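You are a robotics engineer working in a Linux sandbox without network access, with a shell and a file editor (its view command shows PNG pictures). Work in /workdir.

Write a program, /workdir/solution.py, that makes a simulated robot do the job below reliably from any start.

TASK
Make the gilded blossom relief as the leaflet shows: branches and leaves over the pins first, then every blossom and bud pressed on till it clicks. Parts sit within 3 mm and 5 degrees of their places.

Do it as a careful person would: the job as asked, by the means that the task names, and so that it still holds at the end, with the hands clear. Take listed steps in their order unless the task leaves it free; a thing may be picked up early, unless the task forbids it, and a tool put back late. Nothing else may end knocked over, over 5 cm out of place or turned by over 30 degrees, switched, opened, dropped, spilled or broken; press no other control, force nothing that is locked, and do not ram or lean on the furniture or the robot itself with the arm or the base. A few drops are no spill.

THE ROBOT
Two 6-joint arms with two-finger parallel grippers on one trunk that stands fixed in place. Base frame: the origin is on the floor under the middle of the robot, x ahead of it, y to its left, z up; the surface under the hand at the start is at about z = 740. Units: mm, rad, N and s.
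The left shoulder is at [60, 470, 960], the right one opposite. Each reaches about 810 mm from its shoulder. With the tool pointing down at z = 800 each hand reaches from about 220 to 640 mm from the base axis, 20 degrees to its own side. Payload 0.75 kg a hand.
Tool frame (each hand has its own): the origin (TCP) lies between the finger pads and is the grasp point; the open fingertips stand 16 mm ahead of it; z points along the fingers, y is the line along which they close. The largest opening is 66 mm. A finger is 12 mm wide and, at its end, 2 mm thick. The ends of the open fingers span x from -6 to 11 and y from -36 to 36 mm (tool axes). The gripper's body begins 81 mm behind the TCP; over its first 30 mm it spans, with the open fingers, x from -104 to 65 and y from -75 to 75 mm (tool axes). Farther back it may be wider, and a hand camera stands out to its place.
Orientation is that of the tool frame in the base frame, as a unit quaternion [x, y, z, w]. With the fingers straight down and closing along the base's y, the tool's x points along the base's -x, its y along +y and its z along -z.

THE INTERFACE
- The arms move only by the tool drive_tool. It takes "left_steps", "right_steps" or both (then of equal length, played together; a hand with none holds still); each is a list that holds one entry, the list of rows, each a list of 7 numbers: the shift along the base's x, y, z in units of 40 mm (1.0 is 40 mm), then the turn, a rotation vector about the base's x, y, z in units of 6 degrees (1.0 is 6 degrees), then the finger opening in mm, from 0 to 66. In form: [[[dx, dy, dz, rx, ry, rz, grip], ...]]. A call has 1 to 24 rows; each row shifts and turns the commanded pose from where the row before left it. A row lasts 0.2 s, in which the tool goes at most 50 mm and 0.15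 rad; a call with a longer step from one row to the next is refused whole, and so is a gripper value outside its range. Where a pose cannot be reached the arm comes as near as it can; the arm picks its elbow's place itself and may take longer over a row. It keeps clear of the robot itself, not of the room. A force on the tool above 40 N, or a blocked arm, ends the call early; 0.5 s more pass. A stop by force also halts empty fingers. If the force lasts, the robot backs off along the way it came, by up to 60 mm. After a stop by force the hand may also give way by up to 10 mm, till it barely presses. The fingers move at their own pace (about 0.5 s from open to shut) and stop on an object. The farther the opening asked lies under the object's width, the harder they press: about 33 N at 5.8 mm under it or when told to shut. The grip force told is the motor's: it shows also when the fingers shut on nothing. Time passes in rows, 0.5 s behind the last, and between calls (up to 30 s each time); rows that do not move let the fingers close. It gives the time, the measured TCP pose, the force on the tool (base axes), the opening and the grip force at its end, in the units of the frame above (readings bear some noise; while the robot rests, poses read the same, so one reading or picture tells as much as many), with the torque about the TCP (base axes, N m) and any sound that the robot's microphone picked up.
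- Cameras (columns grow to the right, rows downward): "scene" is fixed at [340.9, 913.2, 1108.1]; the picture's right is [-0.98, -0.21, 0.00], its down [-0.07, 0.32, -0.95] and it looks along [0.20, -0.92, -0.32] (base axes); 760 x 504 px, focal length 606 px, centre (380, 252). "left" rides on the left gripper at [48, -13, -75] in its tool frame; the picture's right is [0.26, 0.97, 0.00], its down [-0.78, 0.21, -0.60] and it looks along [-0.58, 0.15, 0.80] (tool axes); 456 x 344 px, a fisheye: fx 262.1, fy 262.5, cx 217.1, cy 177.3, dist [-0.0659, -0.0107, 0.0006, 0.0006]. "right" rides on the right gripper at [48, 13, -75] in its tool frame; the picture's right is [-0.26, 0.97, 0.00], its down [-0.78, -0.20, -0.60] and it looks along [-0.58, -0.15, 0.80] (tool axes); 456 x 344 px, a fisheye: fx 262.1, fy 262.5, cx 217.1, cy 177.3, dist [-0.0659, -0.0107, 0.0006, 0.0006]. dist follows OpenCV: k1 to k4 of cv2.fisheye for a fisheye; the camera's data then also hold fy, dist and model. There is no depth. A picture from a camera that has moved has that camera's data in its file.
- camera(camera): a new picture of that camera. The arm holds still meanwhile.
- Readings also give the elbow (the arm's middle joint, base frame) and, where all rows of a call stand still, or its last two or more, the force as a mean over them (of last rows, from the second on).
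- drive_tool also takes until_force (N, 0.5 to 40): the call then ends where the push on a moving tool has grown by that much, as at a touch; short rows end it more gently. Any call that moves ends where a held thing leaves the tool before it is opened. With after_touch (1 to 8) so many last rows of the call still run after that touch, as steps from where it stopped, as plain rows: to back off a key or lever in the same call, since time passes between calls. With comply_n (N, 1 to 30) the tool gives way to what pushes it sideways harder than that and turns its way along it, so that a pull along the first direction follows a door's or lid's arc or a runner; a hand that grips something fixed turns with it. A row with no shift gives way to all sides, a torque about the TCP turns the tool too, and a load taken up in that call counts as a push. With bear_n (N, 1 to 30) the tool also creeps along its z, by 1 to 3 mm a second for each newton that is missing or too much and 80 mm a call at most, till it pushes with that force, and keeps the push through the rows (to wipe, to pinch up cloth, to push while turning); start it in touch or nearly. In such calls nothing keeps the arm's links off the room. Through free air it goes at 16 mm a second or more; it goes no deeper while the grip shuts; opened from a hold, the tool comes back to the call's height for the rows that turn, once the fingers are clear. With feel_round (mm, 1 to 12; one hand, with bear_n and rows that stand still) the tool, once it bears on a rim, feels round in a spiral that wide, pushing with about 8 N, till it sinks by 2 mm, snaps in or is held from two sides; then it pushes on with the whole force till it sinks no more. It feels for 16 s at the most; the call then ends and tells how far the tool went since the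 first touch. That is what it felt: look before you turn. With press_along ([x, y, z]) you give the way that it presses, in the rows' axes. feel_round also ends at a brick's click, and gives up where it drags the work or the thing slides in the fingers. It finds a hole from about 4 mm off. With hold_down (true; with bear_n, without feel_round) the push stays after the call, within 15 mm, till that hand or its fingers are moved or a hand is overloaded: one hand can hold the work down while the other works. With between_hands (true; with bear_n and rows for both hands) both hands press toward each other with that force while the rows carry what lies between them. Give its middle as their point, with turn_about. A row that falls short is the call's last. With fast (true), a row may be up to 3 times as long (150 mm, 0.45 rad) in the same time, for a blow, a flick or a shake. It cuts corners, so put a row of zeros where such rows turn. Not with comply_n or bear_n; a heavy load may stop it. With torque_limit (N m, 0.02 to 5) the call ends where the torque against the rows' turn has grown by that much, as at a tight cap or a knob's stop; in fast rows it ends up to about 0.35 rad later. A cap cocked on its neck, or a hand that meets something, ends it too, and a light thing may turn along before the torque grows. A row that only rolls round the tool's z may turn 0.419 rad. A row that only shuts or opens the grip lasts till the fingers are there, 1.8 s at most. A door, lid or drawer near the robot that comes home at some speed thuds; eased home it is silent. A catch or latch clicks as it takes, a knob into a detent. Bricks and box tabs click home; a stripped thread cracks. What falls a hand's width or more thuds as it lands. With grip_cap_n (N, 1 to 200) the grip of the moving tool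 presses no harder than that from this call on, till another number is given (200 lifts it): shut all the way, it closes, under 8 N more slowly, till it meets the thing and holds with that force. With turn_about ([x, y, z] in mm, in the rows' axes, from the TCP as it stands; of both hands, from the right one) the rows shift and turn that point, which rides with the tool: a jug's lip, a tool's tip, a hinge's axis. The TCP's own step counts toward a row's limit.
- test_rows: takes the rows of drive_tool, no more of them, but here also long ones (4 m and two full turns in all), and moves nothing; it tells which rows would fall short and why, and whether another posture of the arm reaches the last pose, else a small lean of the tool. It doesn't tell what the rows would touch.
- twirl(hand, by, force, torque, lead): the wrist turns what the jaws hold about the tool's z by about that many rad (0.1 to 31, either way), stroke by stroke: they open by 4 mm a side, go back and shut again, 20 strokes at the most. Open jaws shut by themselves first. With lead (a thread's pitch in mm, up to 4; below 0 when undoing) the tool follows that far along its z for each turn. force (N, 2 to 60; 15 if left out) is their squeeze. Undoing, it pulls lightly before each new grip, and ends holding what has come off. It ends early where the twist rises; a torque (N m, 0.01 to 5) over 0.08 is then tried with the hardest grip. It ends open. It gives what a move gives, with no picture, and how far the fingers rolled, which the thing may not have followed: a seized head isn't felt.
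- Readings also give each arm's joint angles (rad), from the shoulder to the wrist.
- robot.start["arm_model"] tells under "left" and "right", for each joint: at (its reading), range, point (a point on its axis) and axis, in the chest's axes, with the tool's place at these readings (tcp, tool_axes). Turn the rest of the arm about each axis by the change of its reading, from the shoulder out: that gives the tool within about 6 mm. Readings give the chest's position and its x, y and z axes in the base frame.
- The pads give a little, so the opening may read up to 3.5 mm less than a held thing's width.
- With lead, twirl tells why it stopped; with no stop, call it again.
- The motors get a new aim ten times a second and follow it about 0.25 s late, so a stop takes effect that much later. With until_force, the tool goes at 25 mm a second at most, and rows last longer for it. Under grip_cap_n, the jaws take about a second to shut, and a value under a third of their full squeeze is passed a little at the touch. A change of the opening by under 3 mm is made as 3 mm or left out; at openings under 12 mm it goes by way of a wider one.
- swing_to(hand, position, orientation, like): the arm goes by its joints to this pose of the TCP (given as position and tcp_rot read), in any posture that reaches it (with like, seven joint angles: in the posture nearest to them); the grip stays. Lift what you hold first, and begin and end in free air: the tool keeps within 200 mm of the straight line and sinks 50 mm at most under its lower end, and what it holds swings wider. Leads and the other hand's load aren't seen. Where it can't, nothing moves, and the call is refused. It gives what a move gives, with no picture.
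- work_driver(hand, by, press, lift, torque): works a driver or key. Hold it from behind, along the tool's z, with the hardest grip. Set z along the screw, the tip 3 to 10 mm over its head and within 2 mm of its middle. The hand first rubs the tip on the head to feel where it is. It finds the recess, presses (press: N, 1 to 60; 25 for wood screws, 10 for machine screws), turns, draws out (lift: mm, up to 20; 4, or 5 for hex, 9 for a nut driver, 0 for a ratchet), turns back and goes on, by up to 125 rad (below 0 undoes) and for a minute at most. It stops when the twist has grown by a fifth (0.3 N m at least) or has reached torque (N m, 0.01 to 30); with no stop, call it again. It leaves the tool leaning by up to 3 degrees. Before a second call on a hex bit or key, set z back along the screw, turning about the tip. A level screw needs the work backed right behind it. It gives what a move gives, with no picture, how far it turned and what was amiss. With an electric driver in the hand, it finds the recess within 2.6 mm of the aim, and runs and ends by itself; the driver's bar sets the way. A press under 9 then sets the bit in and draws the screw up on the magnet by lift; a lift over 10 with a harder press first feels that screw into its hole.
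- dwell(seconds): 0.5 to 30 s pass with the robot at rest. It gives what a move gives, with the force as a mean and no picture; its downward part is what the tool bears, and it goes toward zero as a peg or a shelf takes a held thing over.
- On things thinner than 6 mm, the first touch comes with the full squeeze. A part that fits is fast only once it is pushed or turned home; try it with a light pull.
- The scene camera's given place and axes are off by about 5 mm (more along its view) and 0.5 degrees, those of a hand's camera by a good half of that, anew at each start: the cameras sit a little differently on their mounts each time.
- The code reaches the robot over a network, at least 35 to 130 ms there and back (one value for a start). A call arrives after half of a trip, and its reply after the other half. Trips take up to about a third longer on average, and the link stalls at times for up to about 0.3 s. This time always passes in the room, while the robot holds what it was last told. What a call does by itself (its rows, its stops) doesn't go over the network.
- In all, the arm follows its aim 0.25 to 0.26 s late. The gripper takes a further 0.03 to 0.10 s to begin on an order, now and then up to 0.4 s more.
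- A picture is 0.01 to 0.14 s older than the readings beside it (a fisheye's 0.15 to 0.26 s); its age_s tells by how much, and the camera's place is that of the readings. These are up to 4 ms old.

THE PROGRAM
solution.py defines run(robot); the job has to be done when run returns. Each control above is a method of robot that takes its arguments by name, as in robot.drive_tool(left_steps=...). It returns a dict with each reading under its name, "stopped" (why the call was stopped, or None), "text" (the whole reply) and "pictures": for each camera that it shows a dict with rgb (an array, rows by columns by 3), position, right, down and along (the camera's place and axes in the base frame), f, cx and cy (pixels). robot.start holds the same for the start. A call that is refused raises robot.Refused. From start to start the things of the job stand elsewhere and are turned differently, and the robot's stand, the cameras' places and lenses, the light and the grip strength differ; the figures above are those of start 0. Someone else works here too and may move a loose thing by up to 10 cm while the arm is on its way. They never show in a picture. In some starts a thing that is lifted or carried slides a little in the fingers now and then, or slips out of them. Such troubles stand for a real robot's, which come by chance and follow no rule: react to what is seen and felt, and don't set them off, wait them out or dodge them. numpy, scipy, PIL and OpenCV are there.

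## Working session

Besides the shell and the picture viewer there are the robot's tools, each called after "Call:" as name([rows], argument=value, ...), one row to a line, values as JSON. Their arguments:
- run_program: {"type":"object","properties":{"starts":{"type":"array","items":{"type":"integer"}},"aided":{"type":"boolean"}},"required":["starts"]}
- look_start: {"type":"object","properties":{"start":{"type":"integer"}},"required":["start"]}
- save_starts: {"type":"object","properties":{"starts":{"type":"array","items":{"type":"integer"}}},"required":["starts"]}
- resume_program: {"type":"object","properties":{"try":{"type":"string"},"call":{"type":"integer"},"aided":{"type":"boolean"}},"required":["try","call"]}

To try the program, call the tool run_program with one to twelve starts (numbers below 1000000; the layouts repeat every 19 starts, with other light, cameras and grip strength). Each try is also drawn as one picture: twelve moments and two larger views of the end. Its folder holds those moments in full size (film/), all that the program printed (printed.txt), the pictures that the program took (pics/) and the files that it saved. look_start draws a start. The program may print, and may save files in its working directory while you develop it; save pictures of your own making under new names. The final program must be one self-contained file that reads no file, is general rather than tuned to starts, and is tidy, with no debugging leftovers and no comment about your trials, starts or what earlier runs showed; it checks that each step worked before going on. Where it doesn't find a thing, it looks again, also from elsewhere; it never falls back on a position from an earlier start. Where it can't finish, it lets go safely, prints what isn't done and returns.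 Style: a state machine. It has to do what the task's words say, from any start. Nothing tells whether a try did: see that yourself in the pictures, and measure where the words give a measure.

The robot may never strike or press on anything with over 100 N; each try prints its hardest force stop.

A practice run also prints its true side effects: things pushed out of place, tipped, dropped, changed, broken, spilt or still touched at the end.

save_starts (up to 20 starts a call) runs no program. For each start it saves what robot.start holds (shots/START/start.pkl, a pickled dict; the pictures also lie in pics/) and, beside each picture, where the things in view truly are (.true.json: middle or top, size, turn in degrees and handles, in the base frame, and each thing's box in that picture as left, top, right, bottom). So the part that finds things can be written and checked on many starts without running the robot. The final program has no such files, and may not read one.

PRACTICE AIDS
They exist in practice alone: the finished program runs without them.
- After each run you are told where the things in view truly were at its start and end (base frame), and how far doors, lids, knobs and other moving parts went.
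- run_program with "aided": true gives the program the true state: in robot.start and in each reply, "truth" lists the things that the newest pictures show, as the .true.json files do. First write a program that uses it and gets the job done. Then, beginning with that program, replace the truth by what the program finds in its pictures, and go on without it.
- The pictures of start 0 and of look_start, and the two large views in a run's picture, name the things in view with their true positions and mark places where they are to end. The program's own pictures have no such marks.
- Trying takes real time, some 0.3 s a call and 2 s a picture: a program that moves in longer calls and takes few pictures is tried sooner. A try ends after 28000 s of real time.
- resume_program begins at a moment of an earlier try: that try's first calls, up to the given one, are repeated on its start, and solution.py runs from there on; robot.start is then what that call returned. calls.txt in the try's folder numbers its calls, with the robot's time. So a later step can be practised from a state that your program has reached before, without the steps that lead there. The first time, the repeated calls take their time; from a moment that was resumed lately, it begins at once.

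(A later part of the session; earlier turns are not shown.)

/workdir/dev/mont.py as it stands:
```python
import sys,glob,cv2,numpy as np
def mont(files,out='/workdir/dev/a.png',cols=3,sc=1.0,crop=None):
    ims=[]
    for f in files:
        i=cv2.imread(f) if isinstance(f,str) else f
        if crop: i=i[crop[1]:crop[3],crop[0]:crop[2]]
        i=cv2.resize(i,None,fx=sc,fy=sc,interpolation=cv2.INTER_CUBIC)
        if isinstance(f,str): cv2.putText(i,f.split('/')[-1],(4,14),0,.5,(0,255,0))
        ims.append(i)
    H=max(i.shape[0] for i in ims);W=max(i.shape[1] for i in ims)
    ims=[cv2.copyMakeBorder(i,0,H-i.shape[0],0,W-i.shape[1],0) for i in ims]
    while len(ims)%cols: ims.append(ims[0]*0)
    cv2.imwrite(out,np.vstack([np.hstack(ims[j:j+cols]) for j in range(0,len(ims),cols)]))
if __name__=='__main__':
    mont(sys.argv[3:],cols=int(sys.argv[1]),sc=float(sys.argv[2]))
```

Call:
run_program(starts=[0,1,3,5,6,7,10,11], aided=true)

```text
start 0: the program ran to its end; ended at 469 s after 329 calls; force stops 0; side effects: none; picture: runs/024_start0/film.png
truly, at the start (base frame, mm): gilded panel middle [536.0, -75.0, 758.0], turned -91.0 degrees; thick branch middle [387.0, 198.0, 744.0], turned -126.0 degrees; long branch middle [606.0, 191.0, 744.0], turned -132.0 degrees; forked branch middle [356.0, 370.0, 744.0], turned -98.0 degrees; bent branch middle [528.0, 211.0, 744.0], turned -83.0 degrees; leaf rosette middle [620.0, 125.0, 744.0], turned -111.0 degrees; leaf rosette middle [696.0, 197.0, 744.0], turned -66.0 degrees; leaf rosette middle [710.0, 306.0, 744.0], turned 0.0 degrees; white blossom middle [366.0, -298.0, 747.0], turned -85.0 degrees; white blossom middle [505.0, -373.0, 747.0], turned -57.0 degrees; white blossom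 middle [579.0, -425.0, 747.0], turned -44.0 degrees; white blossom middle [502.0, -548.0, 747.0], turned -11.0 degrees; white blossom middle [736.0, -284.0, 747.0], turned 12.0 degrees; pink blossom middle [442.0, -322.0, 747.0], turned 53.0 degrees; pink blossom middle [395.0, -411.0, 747.0], turned 94.0 degrees; pink blossom middle [614.0, -294.0, 747.0], turned 122.0 degrees
truly, at the end (base frame, mm): gilded panel middle [354.0, -27.0, 758.0], turned -87.0 degrees; thick branch middle [227.0, 203.0, 744.0], turned -33.0 degrees; long branch middle [396.0, -87.0, 764.0], turned -87.0 degrees; forked branch middle [375.0, 52.0, 764.0], turned -87.0 degrees; bent branch middle [315.0, -89.0, 764.0], turned -87.0 degrees; leaf rosette middle [620.0, 125.0, 744.0], turned -111.0 degrees; leaf rosette middle [696.0, 197.0, 744.0], turned -66.0 degrees; leaf rosette middle [710.0, 306.0, 744.0], turned 0.0 degrees; white blossom middle [366.0, -298.0, 747.0], turned -85.0 degrees; white blossom middle [505.0, -373.0, 747.0], turned -57.0 degrees; white blossom middle [579.0, -425.0, 747.0], turned -44.0 degrees; white blossom middle [502.0, -548.0, 747.0], turned -11.0 degrees; white blossom middle [736.0, -284.0, 747.0], turned 12.0 degrees; pink blossom middle [442.0, -322.0, 747.0], turned 53.0 degrees; pink blossom middle [395.0, -411.0, 747.0], turned 94.0 degrees; pink blossom middle [614.0, -294.0, 747.0], turned 122.0 degrees
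Not done, as too many tries in a row went wrong: thick branch at (-75, -52), leaf rosette at (-20, 60), leaf rosette at (85, 0), leaf rosette at (-40, -87), bud at (-20, 60), bud at (85, 0), bud at (-40, -87), pink blossom at (-125, 36), pink blossom at (-88, -5), pink blossom at (20, 8), pink blossom at (30, 85), pink blossom at (90, -50), white blossom at (-105, -70), white blossom at (-75, 55), white blossom at (-45, -35), white blossom at (25, -55), white blossom at (75, 50).
calls 329 views 72 clock 469.0 cpu 83 wall 441

start 1: the program ran to its end; ended at 2364 s after 1786 calls; force stops 0; side effects: none; picture: runs/024_start1/film.png
truly, at the start (base frame, mm): gilded panel middle [514.0, 31.0, 758.0], turned -76.0 degrees; thick branch middle [413.0, 307.0, 744.0], turned -114.0 degrees; long branch middle [594.0, 317.0, 744.0], turned -124.0 degrees; forked branch middle [472.0, 494.0, 744.0], turned -48.0 degrees; bent branch middle [517.0, 322.0, 744.0], turned -93.0 degrees; leaf rosette middle [701.0, 186.0, 744.0], turned -89.0 degrees; leaf rosette middle [639.0, 240.0, 744.0], turned -98.0 degrees; leaf rosette middle [715.0, 268.0, 744.0], turned -63.0 degrees; white blossom middle [396.0, -201.0, 747.0], turned -76.0 degrees; white blossom middle [519.0, -263.0, 747.0], turned -46.0 degrees; white blossom middle [456.0, -198.0, 747.0], turned -67.0 degrees; white blossom middle [326.0, -405.0, 747.0], turned 39.0 degrees; white blossom middle [682.0, -204.0, 747.0], turned 34.0 degrees; pink blossom middle [460.0, -307.0, 747.0], turned 60.0 degrees; pink blossom middle [530.0, -355.0, 747.0], turned 98.0 degrees; pink blossom middle [575.0, -174.0, 747.0], turned 114.0 degrees
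truly, at the end (base frame, mm): gilded panel middle [510.0, 22.0, 758.0], turned -81.0 degrees; thick branch middle [437.0, 92.0, 764.0], turned -81.0 degrees; long branch middle [558.0, -33.0, 764.0], turned -81.0 degrees; forked branch middle [522.0, 103.0, 764.0], turned -81.0 degrees; bent branch middle [478.0, -44.0, 764.0], turned -81.0 degrees; leaf rosette middle [523.0, -61.0, 764.0], turned -141.0 degrees; leaf rosette middle [565.0, 51.0, 764.0], turned -140.0 degrees; leaf rosette middle [417.0, 47.0, 764.0], turned 160.0 degrees; white blossom middle [460.0, -11.0, 776.0], turned -9.0 degrees; white blossom middle [572.0, -43.0, 776.0], turned 63.0 degrees; white blossom middle [468.0, 61.0, 776.0], turned -8.0 degrees; white blossom middle [424.0, 115.0, 776.0], turned 64.0 degrees; white blossom middle [552.0, 105.0, 776.0], turned -153.0 degrees; pink blossom middle [475.0, -74.0, 776.0], turned 135.0 degrees; pink blossom middle [491.0, 108.0, 776.0], turned 135.0 degrees; pink blossom middle [521.0, 4.0, 776.0], turned -153.0 degrees
The relief is made.
calls 1786 views 306 clock 2364.3 cpu 253 wall 2437

start 3: the program ran to its end; ended at 1431 s after 926 calls; force stops 0; side effects: none; picture: runs/024_start3/film.png
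truly, at the start (base frame, mm): gilded panel middle [549.0, 2.0, 758.0], turned -90.0 degrees; thick branch middle [470.0, 272.0, 744.0], turned -101.0 degrees; long branch middle [631.0, 319.0, 744.0], turned -113.0 degrees; forked branch middle [503.0, 479.0, 744.0], turned -71.0 degrees; bent branch middle [404.0, 299.0, 744.0], turned -102.0 degrees; leaf rosette middle [634.0, 207.0, 744.0], turned -76.0 degrees; leaf rosette middle [729.0, 231.0, 744.0], turned -71.0 degrees; leaf rosette middle [674.0, 308.0, 744.0], turned -75.0 degrees; white blossom middle [341.0, -80.0, 747.0], turned -120.0 degrees; white blossom middle [532.0, -265.0, 747.0], turned -63.0 degrees; white blossom middle [687.0, -340.0, 747.0], turned -60.0 degrees; white blossom middle [396.0, -397.0, 747.0], turned -32.0 degrees; white blossom middle [644.0, -228.0, 747.0], turned 36.0 degrees; pink blossom middle [372.0, -168.0, 747.0], turned 45.0 degrees; pink blossom middle [580.0, -326.0, 747.0], turned 83.0 degrees; pink blossom middle [582.0, -206.0, 747.0], turned 122.0 degrees
truly, at the end (base frame, mm): gilded panel middle [541.0, 1.0, 758.0], turned -93.0 degrees; thick branch middle [485.0, 85.0, 764.0], turned -93.0 degrees; long branch middle [575.0, -64.0, 764.0], turned -93.0 degrees; forked branch middle [570.0, 77.0, 764.0], turned -93.0 degrees; bent branch middle [495.0, -57.0, 764.0], turned -93.0 degrees; leaf rosette middle [476.0, 489.0, 757.0], turned 155.0 degrees; leaf rosette middle [729.0, 231.0, 744.0], turned -71.0 degrees; leaf rosette middle [674.0, 308.0, 744.0], turned -75.0 degrees; white blossom middle [515.0, -484.0, 747.0], turned -177.0 degrees; white blossom middle [532.0, -265.0, 747.0], turned -63.0 degrees; white blossom middle [687.0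, -340.0, 747.0], turned -60.0 degrees; white blossom middle [396.0, -397.0, 747.0], turned -32.0 degrees; white blossom middle [644.0, -228.0, 747.0], turned 36.0 degrees; pink blossom middle [386.0, -261.0, 747.0], turned 33.0 degrees; pink blossom middle [580.0, -326.0, 747.0], turned 83.0 degrees; pink blossom middle [582.0, -206.0, 747.0], turned 122.0 degrees
Not done, as too many tries in a row went wrong: leaf rosette at (-20, 60), leaf rosette at (85, 0), leaf rosette at (-40, -87), bud at (-20, 60), bud at (85, 0), bud at (-40, -87), pink blossom at (-125, 36), pink blossom at (-88, -5), pink blossom at (20, 8), pink blossom at (30, 85), pink blossom at (90, -50), white blossom at (-105, -70), white blossom at (-75, 55), white blossom at (-45, -35), white blossom at (25, -55), white blossom at (75, 50).
calls 926 views 147 clock 1430.5 cpu 134 wall 1215

start 5: the program ran to its end; ended at 731 s after 590 calls; force stops 0; side effects: none; picture: runs/024_start5/film.png
truly, at the start (base frame, mm): gilded panel middle [496.0, 37.0, 758.0], turned -83.0 degrees; thick branch middle [438.0, 298.0, 744.0], turned -114.0 degrees; long branch middle [595.0, 317.0, 744.0], turned -124.0 degrees; forked branch middle [489.0, 496.0, 744.0], turned -77.0 degrees; bent branch middle [527.0, 316.0, 744.0], turned -98.0 degrees; leaf rosette middle [669.0, 215.0, 744.0], turned -109.0 degrees; leaf rosette middle [664.0, 294.0, 744.0], turned -79.0 degrees; leaf rosette middle [724.0, 319.0, 744.0], turned -68.0 degrees; white blossom middle [319.0, -79.0, 747.0], turned -103.0 degrees; white blossom middle [511.0, -262.0, 747.0], turned -49.0 degrees; white blossom middle [711.0, -226.0, 747.0], turned -56.0 degrees; white blossom middle [320.0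, -296.0, 747.0], turned -24.0 degrees; white blossom middle [649.0, -183.0, 747.0], turned 34.0 degrees; pink blossom middle [416.0, -191.0, 747.0], turned 72.0 degrees; pink blossom middle [515.0, -375.0, 747.0], turned 117.0 degrees; pink blossom middle [569.0, -198.0, 747.0], turned 123.0 degrees
truly, at the end (base frame, mm): gilded panel middle [500.0, 24.0, 758.0], turned -83.0 degrees; thick branch middle [558.0, 128.0, 772.0], turned -64.0 degrees; long branch middle [546.0, -34.0, 764.0], turned -83.0 degrees; forked branch middle [506.0, 497.0, 744.0], turned -76.0 degrees; bent branch middle [527.0, 316.0, 744.0], turned -98.0 degrees; leaf rosette middle [669.0, 215.0, 744.0], turned -109.0 degrees; leaf rosette middle [664.0, 294.0, 744.0], turned -79.0 degrees; leaf rosette middle [724.0, 319.0, 744.0], turned -68.0 degrees; white blossom middle [512.0, -449.0, 747.0], turned -157.0 degrees; white blossom middle [511.0, -262.0, 747.0], turned -49.0 degrees; white blossom middle [711.0, -226.0, 747.0], turned -56.0 degrees; white blossom middle [320.0, -296.0, 747.0], turned -24.0 degrees; pink blossom middle [458.0, -399.0, 747.0], turned 45.0 degrees; pink blossom middle [515.0, -375.0, 747.0], turned 117.0 degrees; pink blossom middle [569.0, -198.0, 747.0], turned 123.0 degrees; pink blossom middle [703.0, -296.0, 747.0], turned 139.0 degrees
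Not done, as too many tries in a row went wrong: thick branch at (-75, -52), forked branch at (-82, 25), bent branch at (58, -52), leaf rosette at (-20, 60), leaf rosette at (85, 0), leaf rosette at (-40, -87), bud at (-20, 60), bud at (85, 0), bud at (-40, -87), pink blossom at (-125, 36), pink blossom at (-88, -5), pink blossom at (20, 8), pink blossom at (30, 85), pink blossom at (90, -50), white blossom at (-105, -70), white blossom at (-75, 55), white blossom at (-45, -35), white blossom at (25, -55), white blossom at (75, 50).
calls 590 views 87 clock 731.0 cpu 44 wall 688

start 6: the program ran to its end; ended at 801 s after 618 calls; force stops 0; side effects: none; picture: runs/024_start6/film.png
truly, at the start (base frame, mm): gilded panel middle [524.0, 9.0, 758.0], turned -92.0 degrees; thick branch middle [341.0, 263.0, 744.0], turned -97.0 degrees; long branch middle [600.0, 310.0, 744.0], turned -143.0 degrees; forked branch middle [516.0, 468.0, 744.0], turned -90.0 degrees; bent branch middle [533.0, 282.0, 744.0], turned -84.0 degrees; leaf rosette middle [663.0, 229.0, 744.0], turned -99.0 degrees; leaf rosette middle [690.0, 295.0, 744.0], turned -65.0 degrees; leaf rosette middle [671.0, 430.0, 744.0], turned -62.0 degrees; white blossom middle [419.0, -208.0, 747.0], turned -72.0 degrees; white blossom middle [514.0, -257.0, 747.0], turned -47.0 degrees; white blossom middle [641.0, -273.0, 747.0], turned -23.0 degrees; white blossom middle [521.0, -455.0, 747.0], turned 18.0 degrees; white blossom middle [689.0, -196.0, 747.0], turned 41.0 degrees; pink blossom middle [434.0, -289.0, 747.0], turned 40.0 degrees; pink blossom middle [444.0, -358.0, 747.0], turned 94.0 degrees; pink blossom middle [570.0, -195.0, 747.0], turned 144.0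 degrees
truly, at the end (base frame, mm): gilded panel middle [519.0, 6.0, 758.0], turned -95.0 degrees; thick branch middle [465.0, 91.0, 764.0], turned -95.0 degrees; long branch middle [552.0, -60.0, 764.0], turned -95.0 degrees; forked branch middle [551.0, 81.0, 764.0], turned -95.0 degrees; bent branch middle [471.0, -51.0, 764.0], turned -95.0 degrees; leaf rosette middle [511.0, -79.0, 764.0], turned -155.0 degrees; leaf rosette middle [435.0, 53.0, 764.0], turned -154.0 degrees; leaf rosette middle [535.0, 15.0, 764.0], turned -88.0 degrees; white blossom middle [508.0, -325.0, 747.0], turned -90.0 degrees; white blossom middle [514.0, -257.0, 747.0], turned -47.0 degrees; white blossom middle [641.0, -273.0, 747.0], turned -23.0 degrees; white blossom middle [521.0, -455.0, 747.0], turned 18.0 degrees; white blossom middle [689.0, -196.0, 747.0], turned 41.0 degrees; pink blossom middle [434.0, -289.0, 747.0], turned 40.0 degrees; pink blossom middle [444.0, -358.0, 747.0], turned 94.0 degrees; pink blossom middle [508.0, -524.0, 747.0], turned 107.0 degrees
Not done, as too many tries in a row went wrong: leaf rosette at (-20, 60), bud at (-20, 60), bud at (85, 0), bud at (-40, -87), pink blossom at (-125, 36), pink blossom at (-88, -5), pink blossom at (20, 8), pink blossom at (30, 85), pink blossom at (90, -50), white blossom at (-105, -70), white blossom at (-75, 55), white blossom at (-45, -35), white blossom at (25, -55), white blossom at (75, 50).
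calls 618 views 107 clock 800.7 cpu 50 wall 756

start 7: the program ran to its end; ended at 1071 s after 707 calls; force stops 0; side effects: none; picture: runs/024_start7/film.png
truly, at the start (base frame, mm): gilded panel middle [495.0, 49.0, 758.0], turned -89.0 degrees; thick branch middle [436.0, 299.0, 744.0], turned -121.0 degrees; long branch middle [595.0, 317.0, 744.0], turned -124.0 degrees; forked branch middle [385.0, 481.0, 744.0], turned -89.0 degrees; bent branch middle [524.0, 327.0, 744.0], turned -112.0 degrees; leaf rosette middle [677.0, 100.0, 744.0], turned -59.0 degrees; leaf rosette middle [662.0, 250.0, 744.0], turned -88.0 degrees; leaf rosette middle [695.0, 389.0, 744.0], turned -69.0 degrees; white blossom middle [409.0, -205.0, 747.0], turned -92.0 degrees; white blossom middle [519.0, -253.0, 747.0], turned -42.0 degrees; white blossom middle [703.0, -312.0, 747.0], turned -50.0 degrees; white blossom middle [430.0, -340.0, 747.0], turned 8.0 degrees; white blossom middle [650.0, -221.0, 747.0], turned 48.0 degrees; pink blossom middle [369.0, -262.0, 747.0], turned 100.0 degrees; pink blossom middle [488.0, -348.0, 747.0], turned 107.0 degrees; pink blossom middle [510.0, -141.0, 747.0], turned 132.0 degrees
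truly, at the end (base frame, mm): gilded panel middle [497.0, 29.0, 758.0], turned -86.0 degrees; thick branch middle [431.0, 105.0, 764.0], turned -86.0 degrees; long branch middle [540.0, -31.0, 764.0], turned -86.0 degrees; forked branch middle [517.0, 109.0, 764.0], turned -86.0 degrees; bent branch middle [459.0, -34.0, 764.0], turned -86.0 degrees; leaf rosette middle [677.0, 100.0, 744.0], turned -59.0 degrees; leaf rosette middle [555.0, 53.0, 764.0], turned -146.0 degrees; leaf rosette middle [483.0, 452.0, 744.0], turned -1.0 degrees; white blossom middle [433.0, -250.0, 747.0], turned -99.0 degrees; white blossom middle [519.0, -253.0, 747.0], turned -42.0 degrees; white blossom middle [430.0, -340.0, 747.0], turned 8.0 degrees; white blossom middle [650.0, -221.0, 747.0], turned 48.0 degrees; pink blossom middle [369.0, -262.0, 747.0], turned 100.0 degrees; pink blossom middle [488.0, -348.0, 747.0], turned 107.0 degrees; pink blossom middle [511.0, -550.0, 747.0], turned 84.0 degrees; pink blossom middle [640.0, -279.0, 747.0], turned -176.0 degrees
Not done, as too many tries in a row went wrong: leaf rosette at (85, 0), leaf rosette at (-40, -87), bud at (-20, 60), bud at (85, 0), bud at (-40, -87), pink blossom at (-125, 36), pink blossom at (-88, -5), pink blossom at (20, 8), pink blossom at (30, 85), pink blossom at (90, -50), white blossom at (-105, -70), white blossom at (-75, 55), white blossom at (-45, -35), white blossom at (25, -55), white blossom at (75, 50).
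calls 707 views 123 clock 1070.8 cpu 104 wall 942

start 10: the program ran to its end; ended at 2262 s after 1493 calls; force stops 0; side effects: none; picture: runs/024_start10/film.png
truly, at the start (base frame, mm): gilded panel middle [506.0, 25.0, 758.0], turned -103.0 degrees; thick branch middle [322.0, 291.0, 744.0], turned -107.0 degrees; long branch middle [621.0, 318.0, 744.0], turned -140.0 degrees; forked branch middle [579.0, 472.0, 744.0], turned -72.0 degrees; bent branch middle [559.0, 303.0, 744.0], turned -110.0 degrees; leaf rosette middle [712.0, 207.0, 744.0], turned -106.0 degrees; leaf rosette middle [734.0, 280.0, 744.0], turned -56.0 degrees; leaf rosette middle [776.0, 375.0, 744.0], turned -4.0 degrees; white blossom middle [406.0, -192.0, 747.0], turned -88.0 degrees; white blossom middle [517.0, -263.0, 747.0], turned -56.0 degrees; white blossom middle [574.0, -339.0, 747.0], turned -47.0 degrees; white blossom middle [429.0, -422.0, 747.0], turned 0.0 degrees; white blossom middle [662.0, -243.0, 747.0], turned 24.0 degrees; pink blossom middle [456.0, -268.0, 747.0], turned 89.0 degrees; pink blossom middle [635.0, -351.0, 747.0], turned 118.0 degrees; pink blossom middle [587.0, -192.0, 747.0], turned 110.0 degrees
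truly, at the end (base frame, mm): gilded panel middle [505.0, 24.0, 758.0], turned -93.0 degrees; thick branch middle [449.0, 108.0, 764.0], turned -93.0 degrees; long branch middle [540.0, -41.0, 764.0], turned -93.0 degrees; forked branch middle [535.0, 100.0, 764.0], turned -93.0 degrees; bent branch middle [460.0, -34.0, 764.0], turned -93.0 degrees; leaf rosette middle [566.0, 40.0, 764.0], turned -33.0 degrees; leaf rosette middle [420.0, 68.0, 764.0], turned -28.0 degrees; leaf rosette middle [500.0, -61.0, 764.0], turned -34.0 degrees; white blossom middle [551.0, -54.0, 776.0], turned -93.0 degrees; white blossom middle [449.0, 2.0, 776.0], turned -21.0 degrees; white blossom middle [301.0, -451.0, 747.0], turned 20.0 degrees; white blossom middle [428.0, 39.0, 770.0], turned 140.0 degrees; white blossom middle [441.0, 133.0, 776.0], turned 123.0 degrees; pink blossom middle [456.0, -268.0, 747.0], turned 89.0 degrees; pink blossom middle [635.0, -351.0, 747.0], turned 118.0 degrees; pink blossom middle [587.0, -192.0, 747.0], turned 110.0 degrees
Not done, as too many tries in a row went wrong: bud at (-20, 60), bud at (85, 0), bud at (-40, -87), pink blossom at (-125, 36), pink blossom at (-88, -5), pink blossom at (20, 8), pink blossom at (30, 85), pink blossom at (90, -50), white blossom at (-75, 55), white blossom at (-45, -35).
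calls 1493 views 324 clock 2261.6 cpu 394 wall 2132

start 11: the program ran to its end; ended at 1999 s after 1459 calls; force stops 0; side effects: none; picture: runs/024_start11/film.png
truly, at the start (base frame, mm): gilded panel middle [559.0, 9.0, 758.0], turned -88.0 degrees; thick branch middle [307.0, 187.0, 744.0], turned -99.0 degrees; long branch middle [615.0, 318.0, 744.0], turned -145.0 degrees; forked branch middle [599.0, 494.0, 744.0], turned -103.0 degrees; bent branch middle [434.0, 259.0, 744.0], turned -71.0 degrees; leaf rosette middle [707.0, 215.0, 744.0], turned -93.0 degrees; leaf rosette middle [554.0, 377.0, 744.0], turned -36.0 degrees; leaf rosette middle [702.0, 360.0, 744.0], turned -31.0 degrees; white blossom middle [404.0, -82.0, 747.0], turned -103.0 degrees; white blossom middle [396.0, -199.0, 747.0], turned -35.0 degrees; white blossom middle [663.0, -314.0, 747.0], turned -9.0 degrees; white blossom middle [511.0, -434.0, 747.0], turned 29.0 degrees; white blossom middle [649.0, -190.0, 747.0], turned 19.0 degrees; pink blossom middle [312.0, -182.0, 747.0], turned 54.0 degrees; pink blossom middle [493.0, -350.0, 747.0], turned 107.0 degrees; pink blossom middle [583.0, -190.0, 747.0], turned 113.0 degrees
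truly, at the end (base frame, mm): gilded panel middle [553.0, 5.0, 758.0], turned -94.0 degrees; thick branch middle [498.0, 89.0, 764.0], turned -94.0 degrees; long branch middle [587.0, -61.0, 764.0], turned -94.0 degrees; forked branch middle [583.0, 80.0, 764.0], turned -94.0 degrees; bent branch middle [506.0, -53.0, 764.0], turned -94.0 degrees; leaf rosette middle [546.0, -80.0, 764.0], turned -154.0 degrees; leaf rosette middle [468.0, 50.0, 764.0], turned -153.0 degrees; leaf rosette middle [613.0, 20.0, 764.0], turned -94.0 degrees; white blossom middle [496.0, -17.0, 776.0], turned -94.0 degrees; white blossom middle [597.0, -74.0, 776.0], turned -166.0 degrees; white blossom middle [613.0, 76.0, 776.0], turned 50.0 degrees; white blossom middle [521.0, 52.0, 776.0], turned -166.0 degrees; white blossom middle [490.0, 114.0, 776.0], turned 50.0 degrees; pink blossom middle [452.0, -332.0, 747.0], turned -104.0 degrees; pink blossom middle [635.0, -31.0, 776.0], turned 122.0 degrees; pink blossom middle [567.0, -378.0, 747.0], turned 96.0 degrees
Not done, as too many tries in a row went wrong: bud at (-20, 60), bud at (85, 0), bud at (-40, -87), pink blossom at (-125, 36), pink blossom at (-88, -5), pink blossom at (20, 8).
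calls 1459 views 272 clock 1998.5 cpu 244 wall 1931
```

```bash
cd /workdir/dev; cat > ev <<'EOF'
#!/bin/bash
# events round drops
grep -E "INJECT|fallen|ADDED|^PICK.*(lean|upright)|landing|refit False|settle failed|^(SEARCH|RECOVER|REOPEN|PRESS_HOME|WITHDRAW|TWIST)|check .*False|#.*(drive_tool).*(thud|reach|force|left the)|panel False" /workdir/runs/$1/trace.txt | cut -c1-${2:-200}
EOF
chmod +x ev; ./ev 024_start0; echo; ./ev 024_start1
```

```text
  v7 panel False 0.00 0 [555.4 -56.0 739.9 -90.0]  [-0.2 0.3 -0.2 6.3 -1.2 0.7]
INJECT thick branch [303 174 836] lean 12 table
RECOVER #133 t212 sb0
  v27 fallen thick branch 200: 0.66 41 [366 370 13] lean 132 | 0.63 40 [361 366 12] lean 87 | 0.63 40 [363 365 7] lean 48
  v28 panel False 0.00 0 [354.1 -26.1 739.0 -87.7]  
  v28 fallen thick branch 25: 0.51 85 [393 367 13] lean 95 | 0.54 76 [370 380 14] lean 94 | 0.48 80 [374 367 10] lean 84
  v29 panel False 0.00 0 [354.1 -26.1 739.0 -87.7]  
  v29 fallen thick branch 25: 0.51 98 [394 367 14] lean 98 | 0.60 78 [365 372 11] lean 86 | 0.52 83 [387 371 12] lean 95
  v30 fallen thick branch 200: 0.54 63 [523 213 0] lean 6 | 0.52 58 [518 217 11] lean 92 | 0.46 60 [514 217 10] lean 36
  v31 panel False 0.36 10 [354.3 -25.2 739.4 -87.6]  
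  v31 fallen thick branch 25: 0.60 78 [608 209 5] lean 7 | 0.59 60 [606 210 16] lean 167 | 0.48 69 [610 210 7] lean 50
  v32 panel False 0.10 3 [354.3 -25.2 739.4 -87.6]  
  v32 fallen thick branch 25: 0.94 217 [468 67 7] lean 83 | 0.94 213 [459 66 12] lean 99 | 0.66 64 [612 208 8] lean 179
  ADDED tumbled thick branch [463.6 69.5 751.6] lean 83 floor 0.0  TRUE bent branch [528.0, 211.0, 744.0] tilt 0 z [740.0, 749.0]
  v33 refit False 0.14 56 [0.0 0.0 0.0 0.0 0.0 0.0]
  v34 panel False 0.00 0 [354.3 -25.2 739.4 -87.6]  
  v34 fallen long branch 200: 0.94 321 [612 209 -2] lean 1 | 0.68 247 [612 211 4] lean 28 | 0.45 161 [605 217 18] lean 28
  v35 panel False 0.00 0 [354.3 -25.2 739.4 -87.6]  
  v35 fallen long branch 25: 0.95 328 [612 209 -3] lean 1 | 0.65 232 [611 210 4] lean 40 | 0.49 177 [605 214 16] lean 23
  ADDED long branch [611.7 208.8 744.4] lean 0 floor 0.0  TRUE long branch [606.0, 191.0, 744.0] tilt 0 z [740.0, 749.0]
  v42 refit False 0.37 159 [0.0 0.0 0.0 0.0 0.0 0.0]
  v43 panel False 0.00 0 [353.7 -27.1 739.5 -87.4]  
  v43 fallen forked branch 200: 0.93 279 [359 375 2] lean 3 | 0.92 272 [359 375 2] lean 3 | 0.91 271 [360 375 0] lean 1
  v44 panel False 0.00 0 [353.7 -27.1 739.5 -87.4]  
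  v44 fallen forked branch 25: 0.93 322 [360 376 -1] lean 1 | 0.93 321 [360 376 -1] lean 1 | 0.93 319 [360 376 0] lean 2
  ADDED forked branch [360.1 375.6 744.5] lean 0 floor 0.0  TRUE forked branch [356.0, 370.0, 744.0] tilt 0 z [740.0, 749.0]
  v51 refit False 0.11 37 [0.0 0.0 0.0 0.0 0.0 0.0]
  v52 panel False 0.65 28 [354.8 -27.6 739.4 -87.4]  
  v52 fallen bent branch 200: 0.91 252 [521 213 -2] lean 1 | 0.90 248 [521 213 -3] lean 6 | 0.91 245 [521 213 -2] lean 1
  v53 fallen bent branch 25: 0.95 299 [520 213 -2] lean 0 | 0.95 299 [520 213 -2] lean 1 | 0.92 290 [520 213 -4] lean 5
  ADDED bent branch [520.0 213.0 744.4] lean 0 floor 0.0  TRUE bent branch [528.0, 211.0, 744.0] tilt 0 z [740.0, 749.0]

  v7 panel False 0.73 11 [518.6 32.7 739.9 -76.2]  [0.0 -0.1 0.1 0.5 -0.8 1.0]
  v15 panel False 0.00 0 [511.5 26.2 740.4 -77.1]  [-1.4 -0.3 0.2 2.1 2.3 0.3]
INJECT long branch [367 79 929] lean 81 panel
RECOVER #282 t385 sb0
  v49 fallen long branch 200: 0.95 274 [315 -5 23] lean 6 | 0.71 204 [316 -6 30] lean 15 | 0.41 120 [316 6 41] lean 31
  v50 fallen long branch 25: 0.93 315 [314 -4 25] lean 6 | 0.80 271 [314 -5 30] lean 22 | 0.77 261 [312 -3 32] lean 14
  ADDED tumbled long branch [313.6 -3.7 771.7] lean 6 floor 20.0 panel TRUE long branch [324.0, 16.0, 773.0] tilt 6 z [760.0, 785.0]
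PICK #288 t405 sb1 right long branch [314 -4 760] tilt 0 -> upright lean 6 w 11 cost 0.3
    landing [485 -575 740] n 1 tilt 6 lean 0 [-0.22 -0.70 1.44 0.00 0.89 0.23]
    landing [485 -575 740] n 1 tilt 7 lean 0 [-0.24 -0.70 1.45 0.06 0.88 0.15]
  v54 panel False 0.00 0 [365.4 -35.3 740.3 -89.8]  
  v54 fallen long branch 200: 0.85 279 [486 -574 0] lean 1 | 0.74 244 [485 -573 4] lean 12 | 0.71 233 [486 -575 -1] lean 9
  v55 panel False 0.00 0 [365.4 -35.3 740.3 -89.8]  
  v55 fallen long branch 25: 0.84 276 [486 -574 0] lean 0 | 0.82 271 [486 -574 2] lean 2 | 0.75 250 [485 -573 5] lean 9
  ADDED long branch [486.4 -574.3 745.3] lean 0 floor 0.0  TRUE long branch [509.0, -583.0, 744.0] tilt 0 z [740.0, 749.0]
INJECT forked branch [297 36 853] lean 29 panel
RECOVER #374 t523 sb0
  v64 fallen forked branch 200: 0.95 247 [310 8 25] lean 8 | 0.95 247 [310 9 26] lean 9 | 0.87 229 [309 10 28] lean 6
  v65 fallen forked branch 25: 0.92 281 [310 8 25] lean 8 | 0.80 239 [310 9 26] lean 11 | 0.53 86 [312 18 58] lean 97
  ADDED tumbled forked branch [309.3 8.1 770.8] lean 8 floor 20.0 panel TRUE forked branch [310.0, 8.0, 770.0] tilt 9 z [759.0, 781.0]
PICK #380 t536 sb1 right forked branch [309 8 760] tilt 0 -> upright lean 8 w 9 cost 4.7
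    landing [485 -575 740] n 1 tilt 2 lean 0 [-0.25 -0.82 1.69 -0.03 0.70 -0.23]
    landing [485 -575 740] n 1 tilt 5 lean 0 [-0.28 -0.82 1.69 0.06 0.72 -0.33]
  v69 panel False 0.00 0 [365.1 -35.5 740.1 -89.9]  
  v69 fallen forked branch 200: 0.95 301 [485 -573 3] lean 1 | 0.93 299 [486 -574 2] lean 1 | 0.70 232 [484 -573 16] lean 25
  v70 panel False 0.00 0 [365.1 -35.5 740.1 -89.9]  
  v70 fallen forked branch 25: 0.95 340 [485 -574 1] lean 1 | 0.94 338 [485 -574 1] lean 1 | 0.62 243 [482 -572 19] lean 30
  ADDED forked branch [485.4 -573.6 745.1] lean 0 floor 0.0  TRUE forked branch [493.0, -567.0, 744.0] tilt 0 z [740.0, 749.0]
    settle failed [0.2 2.4 4.3] False [5.1 12.1 -3.4]
INJECT bent branch [331 -32 845] lean 11 panel
RECOVER #476 t670 sb0
  v80 fallen bent branch 200: 0.94 241 [331 -34 27] lean 5 | 0.94 241 [331 -34 28] lean 5 | 0.93 241 [331 -34 27] lean 6
  v81 fallen bent branch 25: 0.96 255 [331 -33 26] lean 5 | 0.95 255 [331 -33 25] lean 6 | 0.95 253 [331 -33 25] lean 6
  ADDED tumbled bent branch [330.6 -33.3 771.7] lean 5 floor 20.0 panel TRUE bent branch [344.0, -36.0, 771.0] tilt 6 z [758.0, 783.0]
PICK #482 t681 sb1 right bent branch [331 -33 760] tilt 0 -> upright lean 5 w 9 cost 3.6
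    landing [485 -550 740] n 1 tilt 4 lean 0 [-0.14 -0.81 1.68 -0.05 0.74 -0.12]
    landing [485 -550 740] n 1 tilt 5 lean 0 [-0.17 -0.81 1.68 0.03 0.74 -0.22]
  v85 panel False 0.00 0 [365.0 -35.7 740.2 -89.8]  
  v85 fallen bent branch 200: 0.91 230 [487 -549 2] lean 1 | 0.90 229 [487 -549 3] lean 1 | 0.77 205 [487 -549 6] lean 26
  v86 panel False 0.00 0 [365.0 -35.7 740.2 -89.8]  
  v86 fallen bent branch 25: 0.89 242 [486 -549 1] lean 1 | 0.89 240 [486 -549 0] lean 1 | 0.45 120 [479 -546 25] lean 29
  ADDED bent branch [485.7 -549.1 745.2] lean 0 floor 0.0  TRUE bent branch [489.0, -554.0, 744.0] tilt 0 z [740.0, 749.0]
  v93 check bent branch at (58, -52) False 0.00 0 [0.0 0.0 0.0 0.0 0.0 0.0]
  v101 refit False 0.64 87 [0.0 0.0 0.0 0.0 0.0 0.0]
  v102 panel False 0.00 0 [365.7 -35.7 740.1 -89.8]  
  v102 fallen leaf rosette 200: 0.91 84 [713 261 2] lean 1 | 0.91 84 [713 260 2] lean 1 | 0.91 84 [713 260 2] lean 1
  v103 panel False 0.00 0 [365.7 -35.7 740.1 -89.8]  
  v103 fallen leaf rosette 25: 0.93 134 [717 260 -2] lean 1 | 0.92 133 [716 260 -2] lean 1 | 0.92 133 [716 260 -2] lean 1
  ADDED leaf rosette [716.6 260.2 745.1] lean 0 floor 0.0  TRUE leaf rosette [715.0, 268.0, 744.0] tilt 0 z [740.0, 748.0]
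  v114 refit False 0.18 30 [0.0 0.0 0.0 0.0 0.0 0.0]
  v115 panel False 0.00 0 [364.9 -35.8 740.2 -89.9]  
  v115 fallen leaf rosette 200: 0.89 85 [696 180 15] lean 179 | 0.90 80 [697 179 2] lean 1 | 0.90 80 [697 179 2] lean 1
  v116 panel False 0.00 0 [364.9 -35.8 740.2 -89.9]  
  v116 fallen leaf rosette 25: 0.92 131 [703 178 -2] lean 1 | 0.92 131 [703 178 -2] lean 1 | 0.92 131 [703 178 -2] lean 1
  ADDED leaf rosette [702.9 177.7 745.2] lean 0 floor 0.0  TRUE leaf rosette [701.0, 186.0, 744.0] tilt 0 z [740.0, 748.0]
  v120 refit False 0.71 109 [0.0 0.0 0.0 0.0 0.0 0.0]
  v121 fallen leaf rosette 200: 0.85 94 [284 200 13] lean 178 | 0.84 95 [284 200 13] lean 179 | 0.85 93 [284 200 2] lean 4
  v122 fallen leaf rosette 25: 0.94 165 [285 200 -0] lean 1 | 0.94 165 [285 200 -0] lean 1 | 0.93 166 [285 200 10] lean 176
  ADDED leaf rosette [285.2 200.3 744.9] lean 0 floor 0.0  TRUE leaf rosette [287.0, 202.0, 744.0] tilt 0 z [740.0, 748.0]
  v129 check leaf rosette at (85, 0) False 0.00 0 [0.0 0.0 0.0 0.0 0.0 0.0]
INJECT white blossom [427 -118 828] lean 17 panel
RECOVER #893 t1196 sb0
  v145 fallen white blossom 200: 0.94 79 [516 -133 -2] lean 2 | 0.94 79 [516 -133 -2] lean 3 | 0.94 79 [516 -133 -2] lean 2
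  v146 fallen white blossom 25: 0.97 130 [516 -133 -1] lean 1 | 0.97 130 [516 -133 -1] lean 1 | 0.97 130 [516 -133 -1] lean 1
  ADDED white blossom [515.8 -133.2 750.6] lean 0 floor 0.0  TRUE white blossom [521.0, -129.0, 747.0] tilt 0 z [740.0, 754.0]
INJECT white blossom [372 -364 831] lean 14 table
RECOVER #951 t1266 sb0
  v155 fallen white blossom 200: 0.96 89 [329 -302 -1] lean 26 | 0.96 89 [329 -302 -1] lean 26 | 0.96 89 [329 -302 -1] lean 26
  v156 fallen white blossom 25: 0.97 142 [328 -309 -2] lean 1 | 0.97 142 [328 -309 -2] lean 1 | 0.97 142 [328 -309 -2] lean 1
  ADDED white blossom [328.5 -308.8 751.1] lean 0 floor 0.0  TRUE white blossom [335.0, -306.0, 747.0] tilt 0 z [740.0, 754.0]
INJECT white blossom [361 -142 832] lean 5 panel
RECOVER #1012 t1348 sb0
  v165 fallen white blossom 200: 0.51 35 [382 -203 18] lean 119 | 0.50 34 [382 -203 17] lean 119 | 0.49 34 [382 -203 18] lean 119
  v166 fallen white blossom 25: 0.48 60 [386 -198 7] lean 38 | 0.47 59 [385 -199 10] lean 40 | 0.39 47 [382 -183 2] lean 48
  v167 fallen white blossom 200: 0.53 50 [320 -113 43] lean 93 | 0.44 50 [320 -107 41] lean 88 | 0.48 39 [377 -197 41] lean 117
  v168 fallen white blossom 25: 0.06 8 [268 -134 29] lean 34 | 0.03 4 [270 -133 28] lean 28 | 0.02 3 [273 -129 44] lean 159
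  v169 fallen white blossom 25: 0.53 68 [382 -202 21] lean 118 | 0.53 68 [382 -202 21] lean 118 | 0.52 66 [382 -202 21] lean 120
  v170 fallen white blossom 200: 0.31 30 [396 -79 36] lean 80 | 0.31 27 [401 -74 29] lean 51 | 0.31 27 [400 -74 30] lean 52
  v171 fallen white blossom 200: 0.52 31 [371 -172 33] lean 63 | 0.49 27 [383 -183 11] lean 62 | 0.45 27 [366 -192 44] lean 116
  v172 fallen white blossom 25: 0.56 67 [382 -202 20] lean 118 | 0.55 66 [382 -202 21] lean 118 | 0.55 66 [382 -202 21] lean 118
  v173 fallen white blossom 200: 0.53 36 [385 -201 16] lean 117 | 0.51 35 [386 -201 14] lean 117 | 0.52 34 [388 -201 12] lean 118
  v174 fallen white blossom 25: 0.47 61 [386 -197 8] lean 38 | 0.47 61 [386 -197 8] lean 39 | 0.47 60 [386 -197 8] lean 39
  v175 fallen white blossom 200: 0.39 33 [362 -199 36] lean 71 | 0.41 31 [356 -191 13] lean 74 | 0.39 30 [323 -192 14] lean 74
  v176 fallen white blossom 25: 0.55 65 [382 -202 21] lean 119 | 0.54 66 [381 -202 23] lean 119 | 0.46 62 [382 -202 22] lean 57
SEARCH #1049 t1431 sb1
  v177 panel False 0.00 0 [363.5 -36.1 740.5 -89.6]  
  v178 panel False 0.00 0 [363.5 -36.1 740.5 -89.6]  
  v179 panel False 0.00 0 [363.5 -36.1 740.5 -89.6]  
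  v181 panel False 0.00 0 [363.9 -34.6 740.6 -89.5]  
  v183 panel False 0.00 0 [364.2 -34.9 740.5 -89.6]  
  v184 panel False 0.00 0 [364.2 -34.9 740.5 -89.6]  
  v186 panel False 0.00 0 [363.4 -35.2 740.5 -89.5]  
  v187 panel False 0.00 0 [363.4 -35.2 740.5 -89.5]  
  v189 panel False 0.00 0 [363.5 -36.2 740.5 -89.4]  
  v190 panel False 0.00 0 [363.5 -36.2 740.5 -89.4]  
  v191 panel False 0.00 0 [363.5 -36.2 740.5 -89.4]  
  v195 panel False 0.00 0 [363.4 -36.0 740.6 -89.6]  
  v196 panel False 0.00 0 [363.4 -36.0 740.6 -89.6]  
  v198 panel False 0.86 25 [363.4 -36.3 740.6 -89.5]  
  v199 panel False 0.00 0 [363.4 -36.3 740.6 -89.5]  
INJECT pink blossom [380 -38 832] lean 14 panel
RECOVER #1255 t1688 sb0
  v221 fallen pink blossom 200: 0.95 74 [390 -38 21] lean 20 | 0.95 74 [390 -38 20] lean 20 | 0.95 73 [390 -38 21] lean 20
  v222 fallen pink blossom 25: 0.93 101 [391 -39 20] lean 20 | 0.93 101 [391 -39 20] lean 20 | 0.93 101 [391 -38 20] lean 20
  ADDED tumbled pink blossom [394.1 -40.4 773.2] lean 20 floor 20.0 panel TRUE pink blossom [376.0, -53.0, 776.0] tilt 0 z [769.0, 783.0]
PICK #1262 t1704 sb1 right pink blossom [394 -40 760] tilt 0 -> upright lean 20 w 29 cost 1.5
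    landing [460 -250 740] n 1 tilt 14 lean 0 [0.56 -0.80 1.65 -0.19 0.45 0.41]
    landing [460 -250 740] n 1 tilt 18 lean 0 [0.66 -0.74 1.54 -0.49 0.67 0.77]
  v226 fallen pink blossom 200: 0.95 78 [459 -247 -3] lean 6 | 0.95 77 [463 -246 -2] lean 22 | 0.93 76 [464 -247 -2] lean 23
  v227 fallen pink blossom 25: 0.95 124 [459 -249 -1] lean 0 | 0.94 124 [459 -249 -1] lean 1 | 0.94 123 [459 -249 -1] lean 0
  ADDED pink blossom [459.2 -249.1 751.3] lean 0 floor 0.0  TRUE white blossom [390.0, -194.0, 758.0] tilt 115 z [736.0, 780.0]
INJECT pink blossom [421 -171 831] lean 32 table
RECOVER #1348 t1814 sb0
  v236 fallen pink blossom 200: 0.94 75 [443 -173 24] lean 47 | 0.93 74 [443 -173 24] lean 47 | 0.90 69 [445 -172 15] lean 45
  v237 fallen pink blossom 25: 0.97 116 [444 -173 21] lean 45 | 0.97 116 [444 -173 21] lean 45 | 0.97 116 [444 -173 21] lean 45
  ADDED tumbled pink blossom [435.6 -176.0 773.1] lean 45 floor 20.0 panel TRUE white blossom [390.0, -194.0, 758.0] tilt 115 z [736.0, 780.0]
PICK #1355 t1831 sb1 right pink blossom [436 -176 760] tilt 0 -> upright lean 45 w 29 cost 1.9
    landing [460 -250 740] n 1 tilt 43 lean 0 [0.25 -0.43 1.10 0.61 1.34 0.75]
    landing [460 -250 740] n 1 tilt 41 lean 3 [0.23 -0.54 1.31 0.71 1.13 0.66]
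  v241 fallen pink blossom 200: 0.95 77 [458 -249 -3] lean 3 | 0.95 77 [458 -249 -2] lean 3 | 0.94 77 [462 -248 -2] lean 22
  v242 fallen pink blossom 25: 0.95 125 [458 -250 -1] lean 1 | 0.95 125 [458 -250 -1] lean 1 | 0.95 125 [458 -250 -1] lean 1
  ADDED pink blossom [458.4 -250.2 751.2] lean 0 floor 0.0  TRUE white blossom [390.0, -194.0, 758.0] tilt 115 z [736.0, 780.0]
WITHDRAW #1547 t2049 sb0
SEARCH #1616 t2124 sb1
  v276 panel False 0.00 0 [357.8 -43.4 739.9 -90.2]  
  v277 panel False 0.00 0 [357.8 -43.4 739.9 -90.2]  
  v278 panel False 0.00 0 [357.8 -43.4 739.9 -90.2]  
  v280 panel False 0.00 0 [358.5 -41.2 739.9 -90.3]  
  v282 panel False 0.00 0 [358.7 -42.1 739.9 -90.3]  
  v283 panel False 0.00 0 [358.7 -42.1 739.9 -90.3]  
  v285 refit False 0.28 41 [0.0 0.0 0.0 0.0 0.0 0.0]
  v286 fallen white blossom 200: 0.88 76 [386 -232 1] lean 40 | 0.88 76 [386 -232 2] lean 40 | 0.87 75 [386 -232 2] lean 40
  v287 fallen white blossom 25: 0.83 105 [386 -233 3] lean 40 | 0.83 105 [386 -233 3] lean 40 | 0.83 105 [386 -233 3] lean 40
  ADDED tumbled white blossom [389.1 -239.1 753.0] lean 40 floor 0.0  TRUE white blossom [395.0, -234.0, 750.0] tilt 40 z [730.0, 769.0]
PICK #1652 t2180 sb2 right white blossom [389 -239 740] tilt 0 -> upright lean 40 w 35 cost 1.6
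    landing [460 -275 740] n 1 tilt 38 lean 0 [0.31 -0.34 0.86 0.32 1.58 0.49]
    landing [460 -275 740] n 1 tilt 40 lean 0 [0.17 -0.61 1.47 0.79 1.00 1.04]
  v291 fallen white blossom 200: 0.96 91 [461 -275 -1] lean 1 | 0.96 91 [460 -275 -1] lean 2 | 0.96 91 [460 -274 -1] lean 2
  v292 fallen white blossom 25: 0.96 142 [460 -275 -1] lean 2 | 0.96 142 [460 -275 -1] lean 1 | 0.96 142 [460 -275 -1] lean 1
  ADDED white blossom [460.4 -274.6 750.9] lean 0 floor 0.0  TRUE white blossom [467.0, -271.0, 747.0] tilt 0 z [740.0, 754.0]
```

```bash
cd /workdir/runs; python3 ../dev/mont.py 3 0.62 024_start0/v027.jpg 024_start0/v032.jpg 024_start0/v033.jpg 024_start0/v042.jpg 024_start1/v101.jpg 024_start1/v114.jpg 024_start1/v169.jpg 024_start1/v174.jpg 024_start1/v120.jpg; grep -A12 "^CALIB" 024_start0/trace.txt | cut -c1-170; grep -B3 -A3 "INJECT thick" 024_start0/trace.txt | cut -c1-200
```

```text
CALIBRATE #0 t0 sb0
  v1 panel True 0.94 284 [548.7 -56.3 740.1 -91.0] [-0.0 0.0 -90.9 28.7 -56.3 0.1] [-0.1 0.1 -0.0 5.7 -1.1 2.0]
  v2 panel True 0.99 393 [557.4 -53.5 739.7 -89.0] [0.0 -0.0 1.9 -2.9 8.7 -0.1] [-0.2 0.2 0.2 6.5 -1.6 -0.1]
  v3 panel True 0.98 411 [555.6 -55.6 739.8 -90.0] [0.0 0.0 -1.0 2.3 -1.9 0.2] [-0.1 0.2 -0.0 6.3 -1.3 0.8]
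  v4 panel True 0.99 437 [555.8 -55.6 739.9 -89.9] [0.0 0.0 0.0 0.0 0.2 0.4] [-0.1 0.2 -0.1 6.3 -1.2 0.7]
  v5 panel True 0.75 53 [555.9 -56.1 739.6 -89.9] [-0.1 0.0 0.0 0.2 -0.3 -0.8] [-0.2 0.4 -0.3 6.3 -1.2 0.7]
  v5 parts lo be fo le missing ['th', 'le', 'bu', 'pi', 'wh'] 4
  v6 panel True 0.91 39 [555.4 -56.0 739.9 -90.0] [0.0 0.1 -0.0 -1.3 -0.1 -0.6] [-0.2 0.3 -0.2 6.3 -1.2 0.7]
  v6 parts le le lo be missing ['th', 'bu', 'pi', 'wh'] 6
  v7 panel False 0.00 0 [555.4 -56.0 739.9 -90.0]  [-0.2 0.3 -0.2 6.3 -1.2 0.7]
  v7 parts be missing ['th', 'bu', 'pi', 'wh'] 6
  v8 panel True 0.84 293 [555.4 -55.9 740.1 -89.9] [0.1 -0.1 0.0 0.4 0.5 1.1] [-0.2 0.3 -0.2 6.3 -1.2 0.7]
  v8 parts be th missing ['bu', 'pi', 'wh'] 7
  v25 refit True 0.91 284 [-0.1 0.1 -0.0 0.4 0.1 -0.4]
  v26 refit True 0.78 301 [0.2 0.0 -0.1 -0.5 -0.2 -0.7]
    shut 12.6
INJECT thick branch [303 174 836] lean 12 table
RECOVER #133 t212 sb0
HUNT #133 t212 sb1
  v27 fallen thick branch 200: 0.66 41 [366 370 13] lean 132 | 0.63 40 [361 366 12] lean 87 | 0.63 40 [363 365 7] lean 48
```

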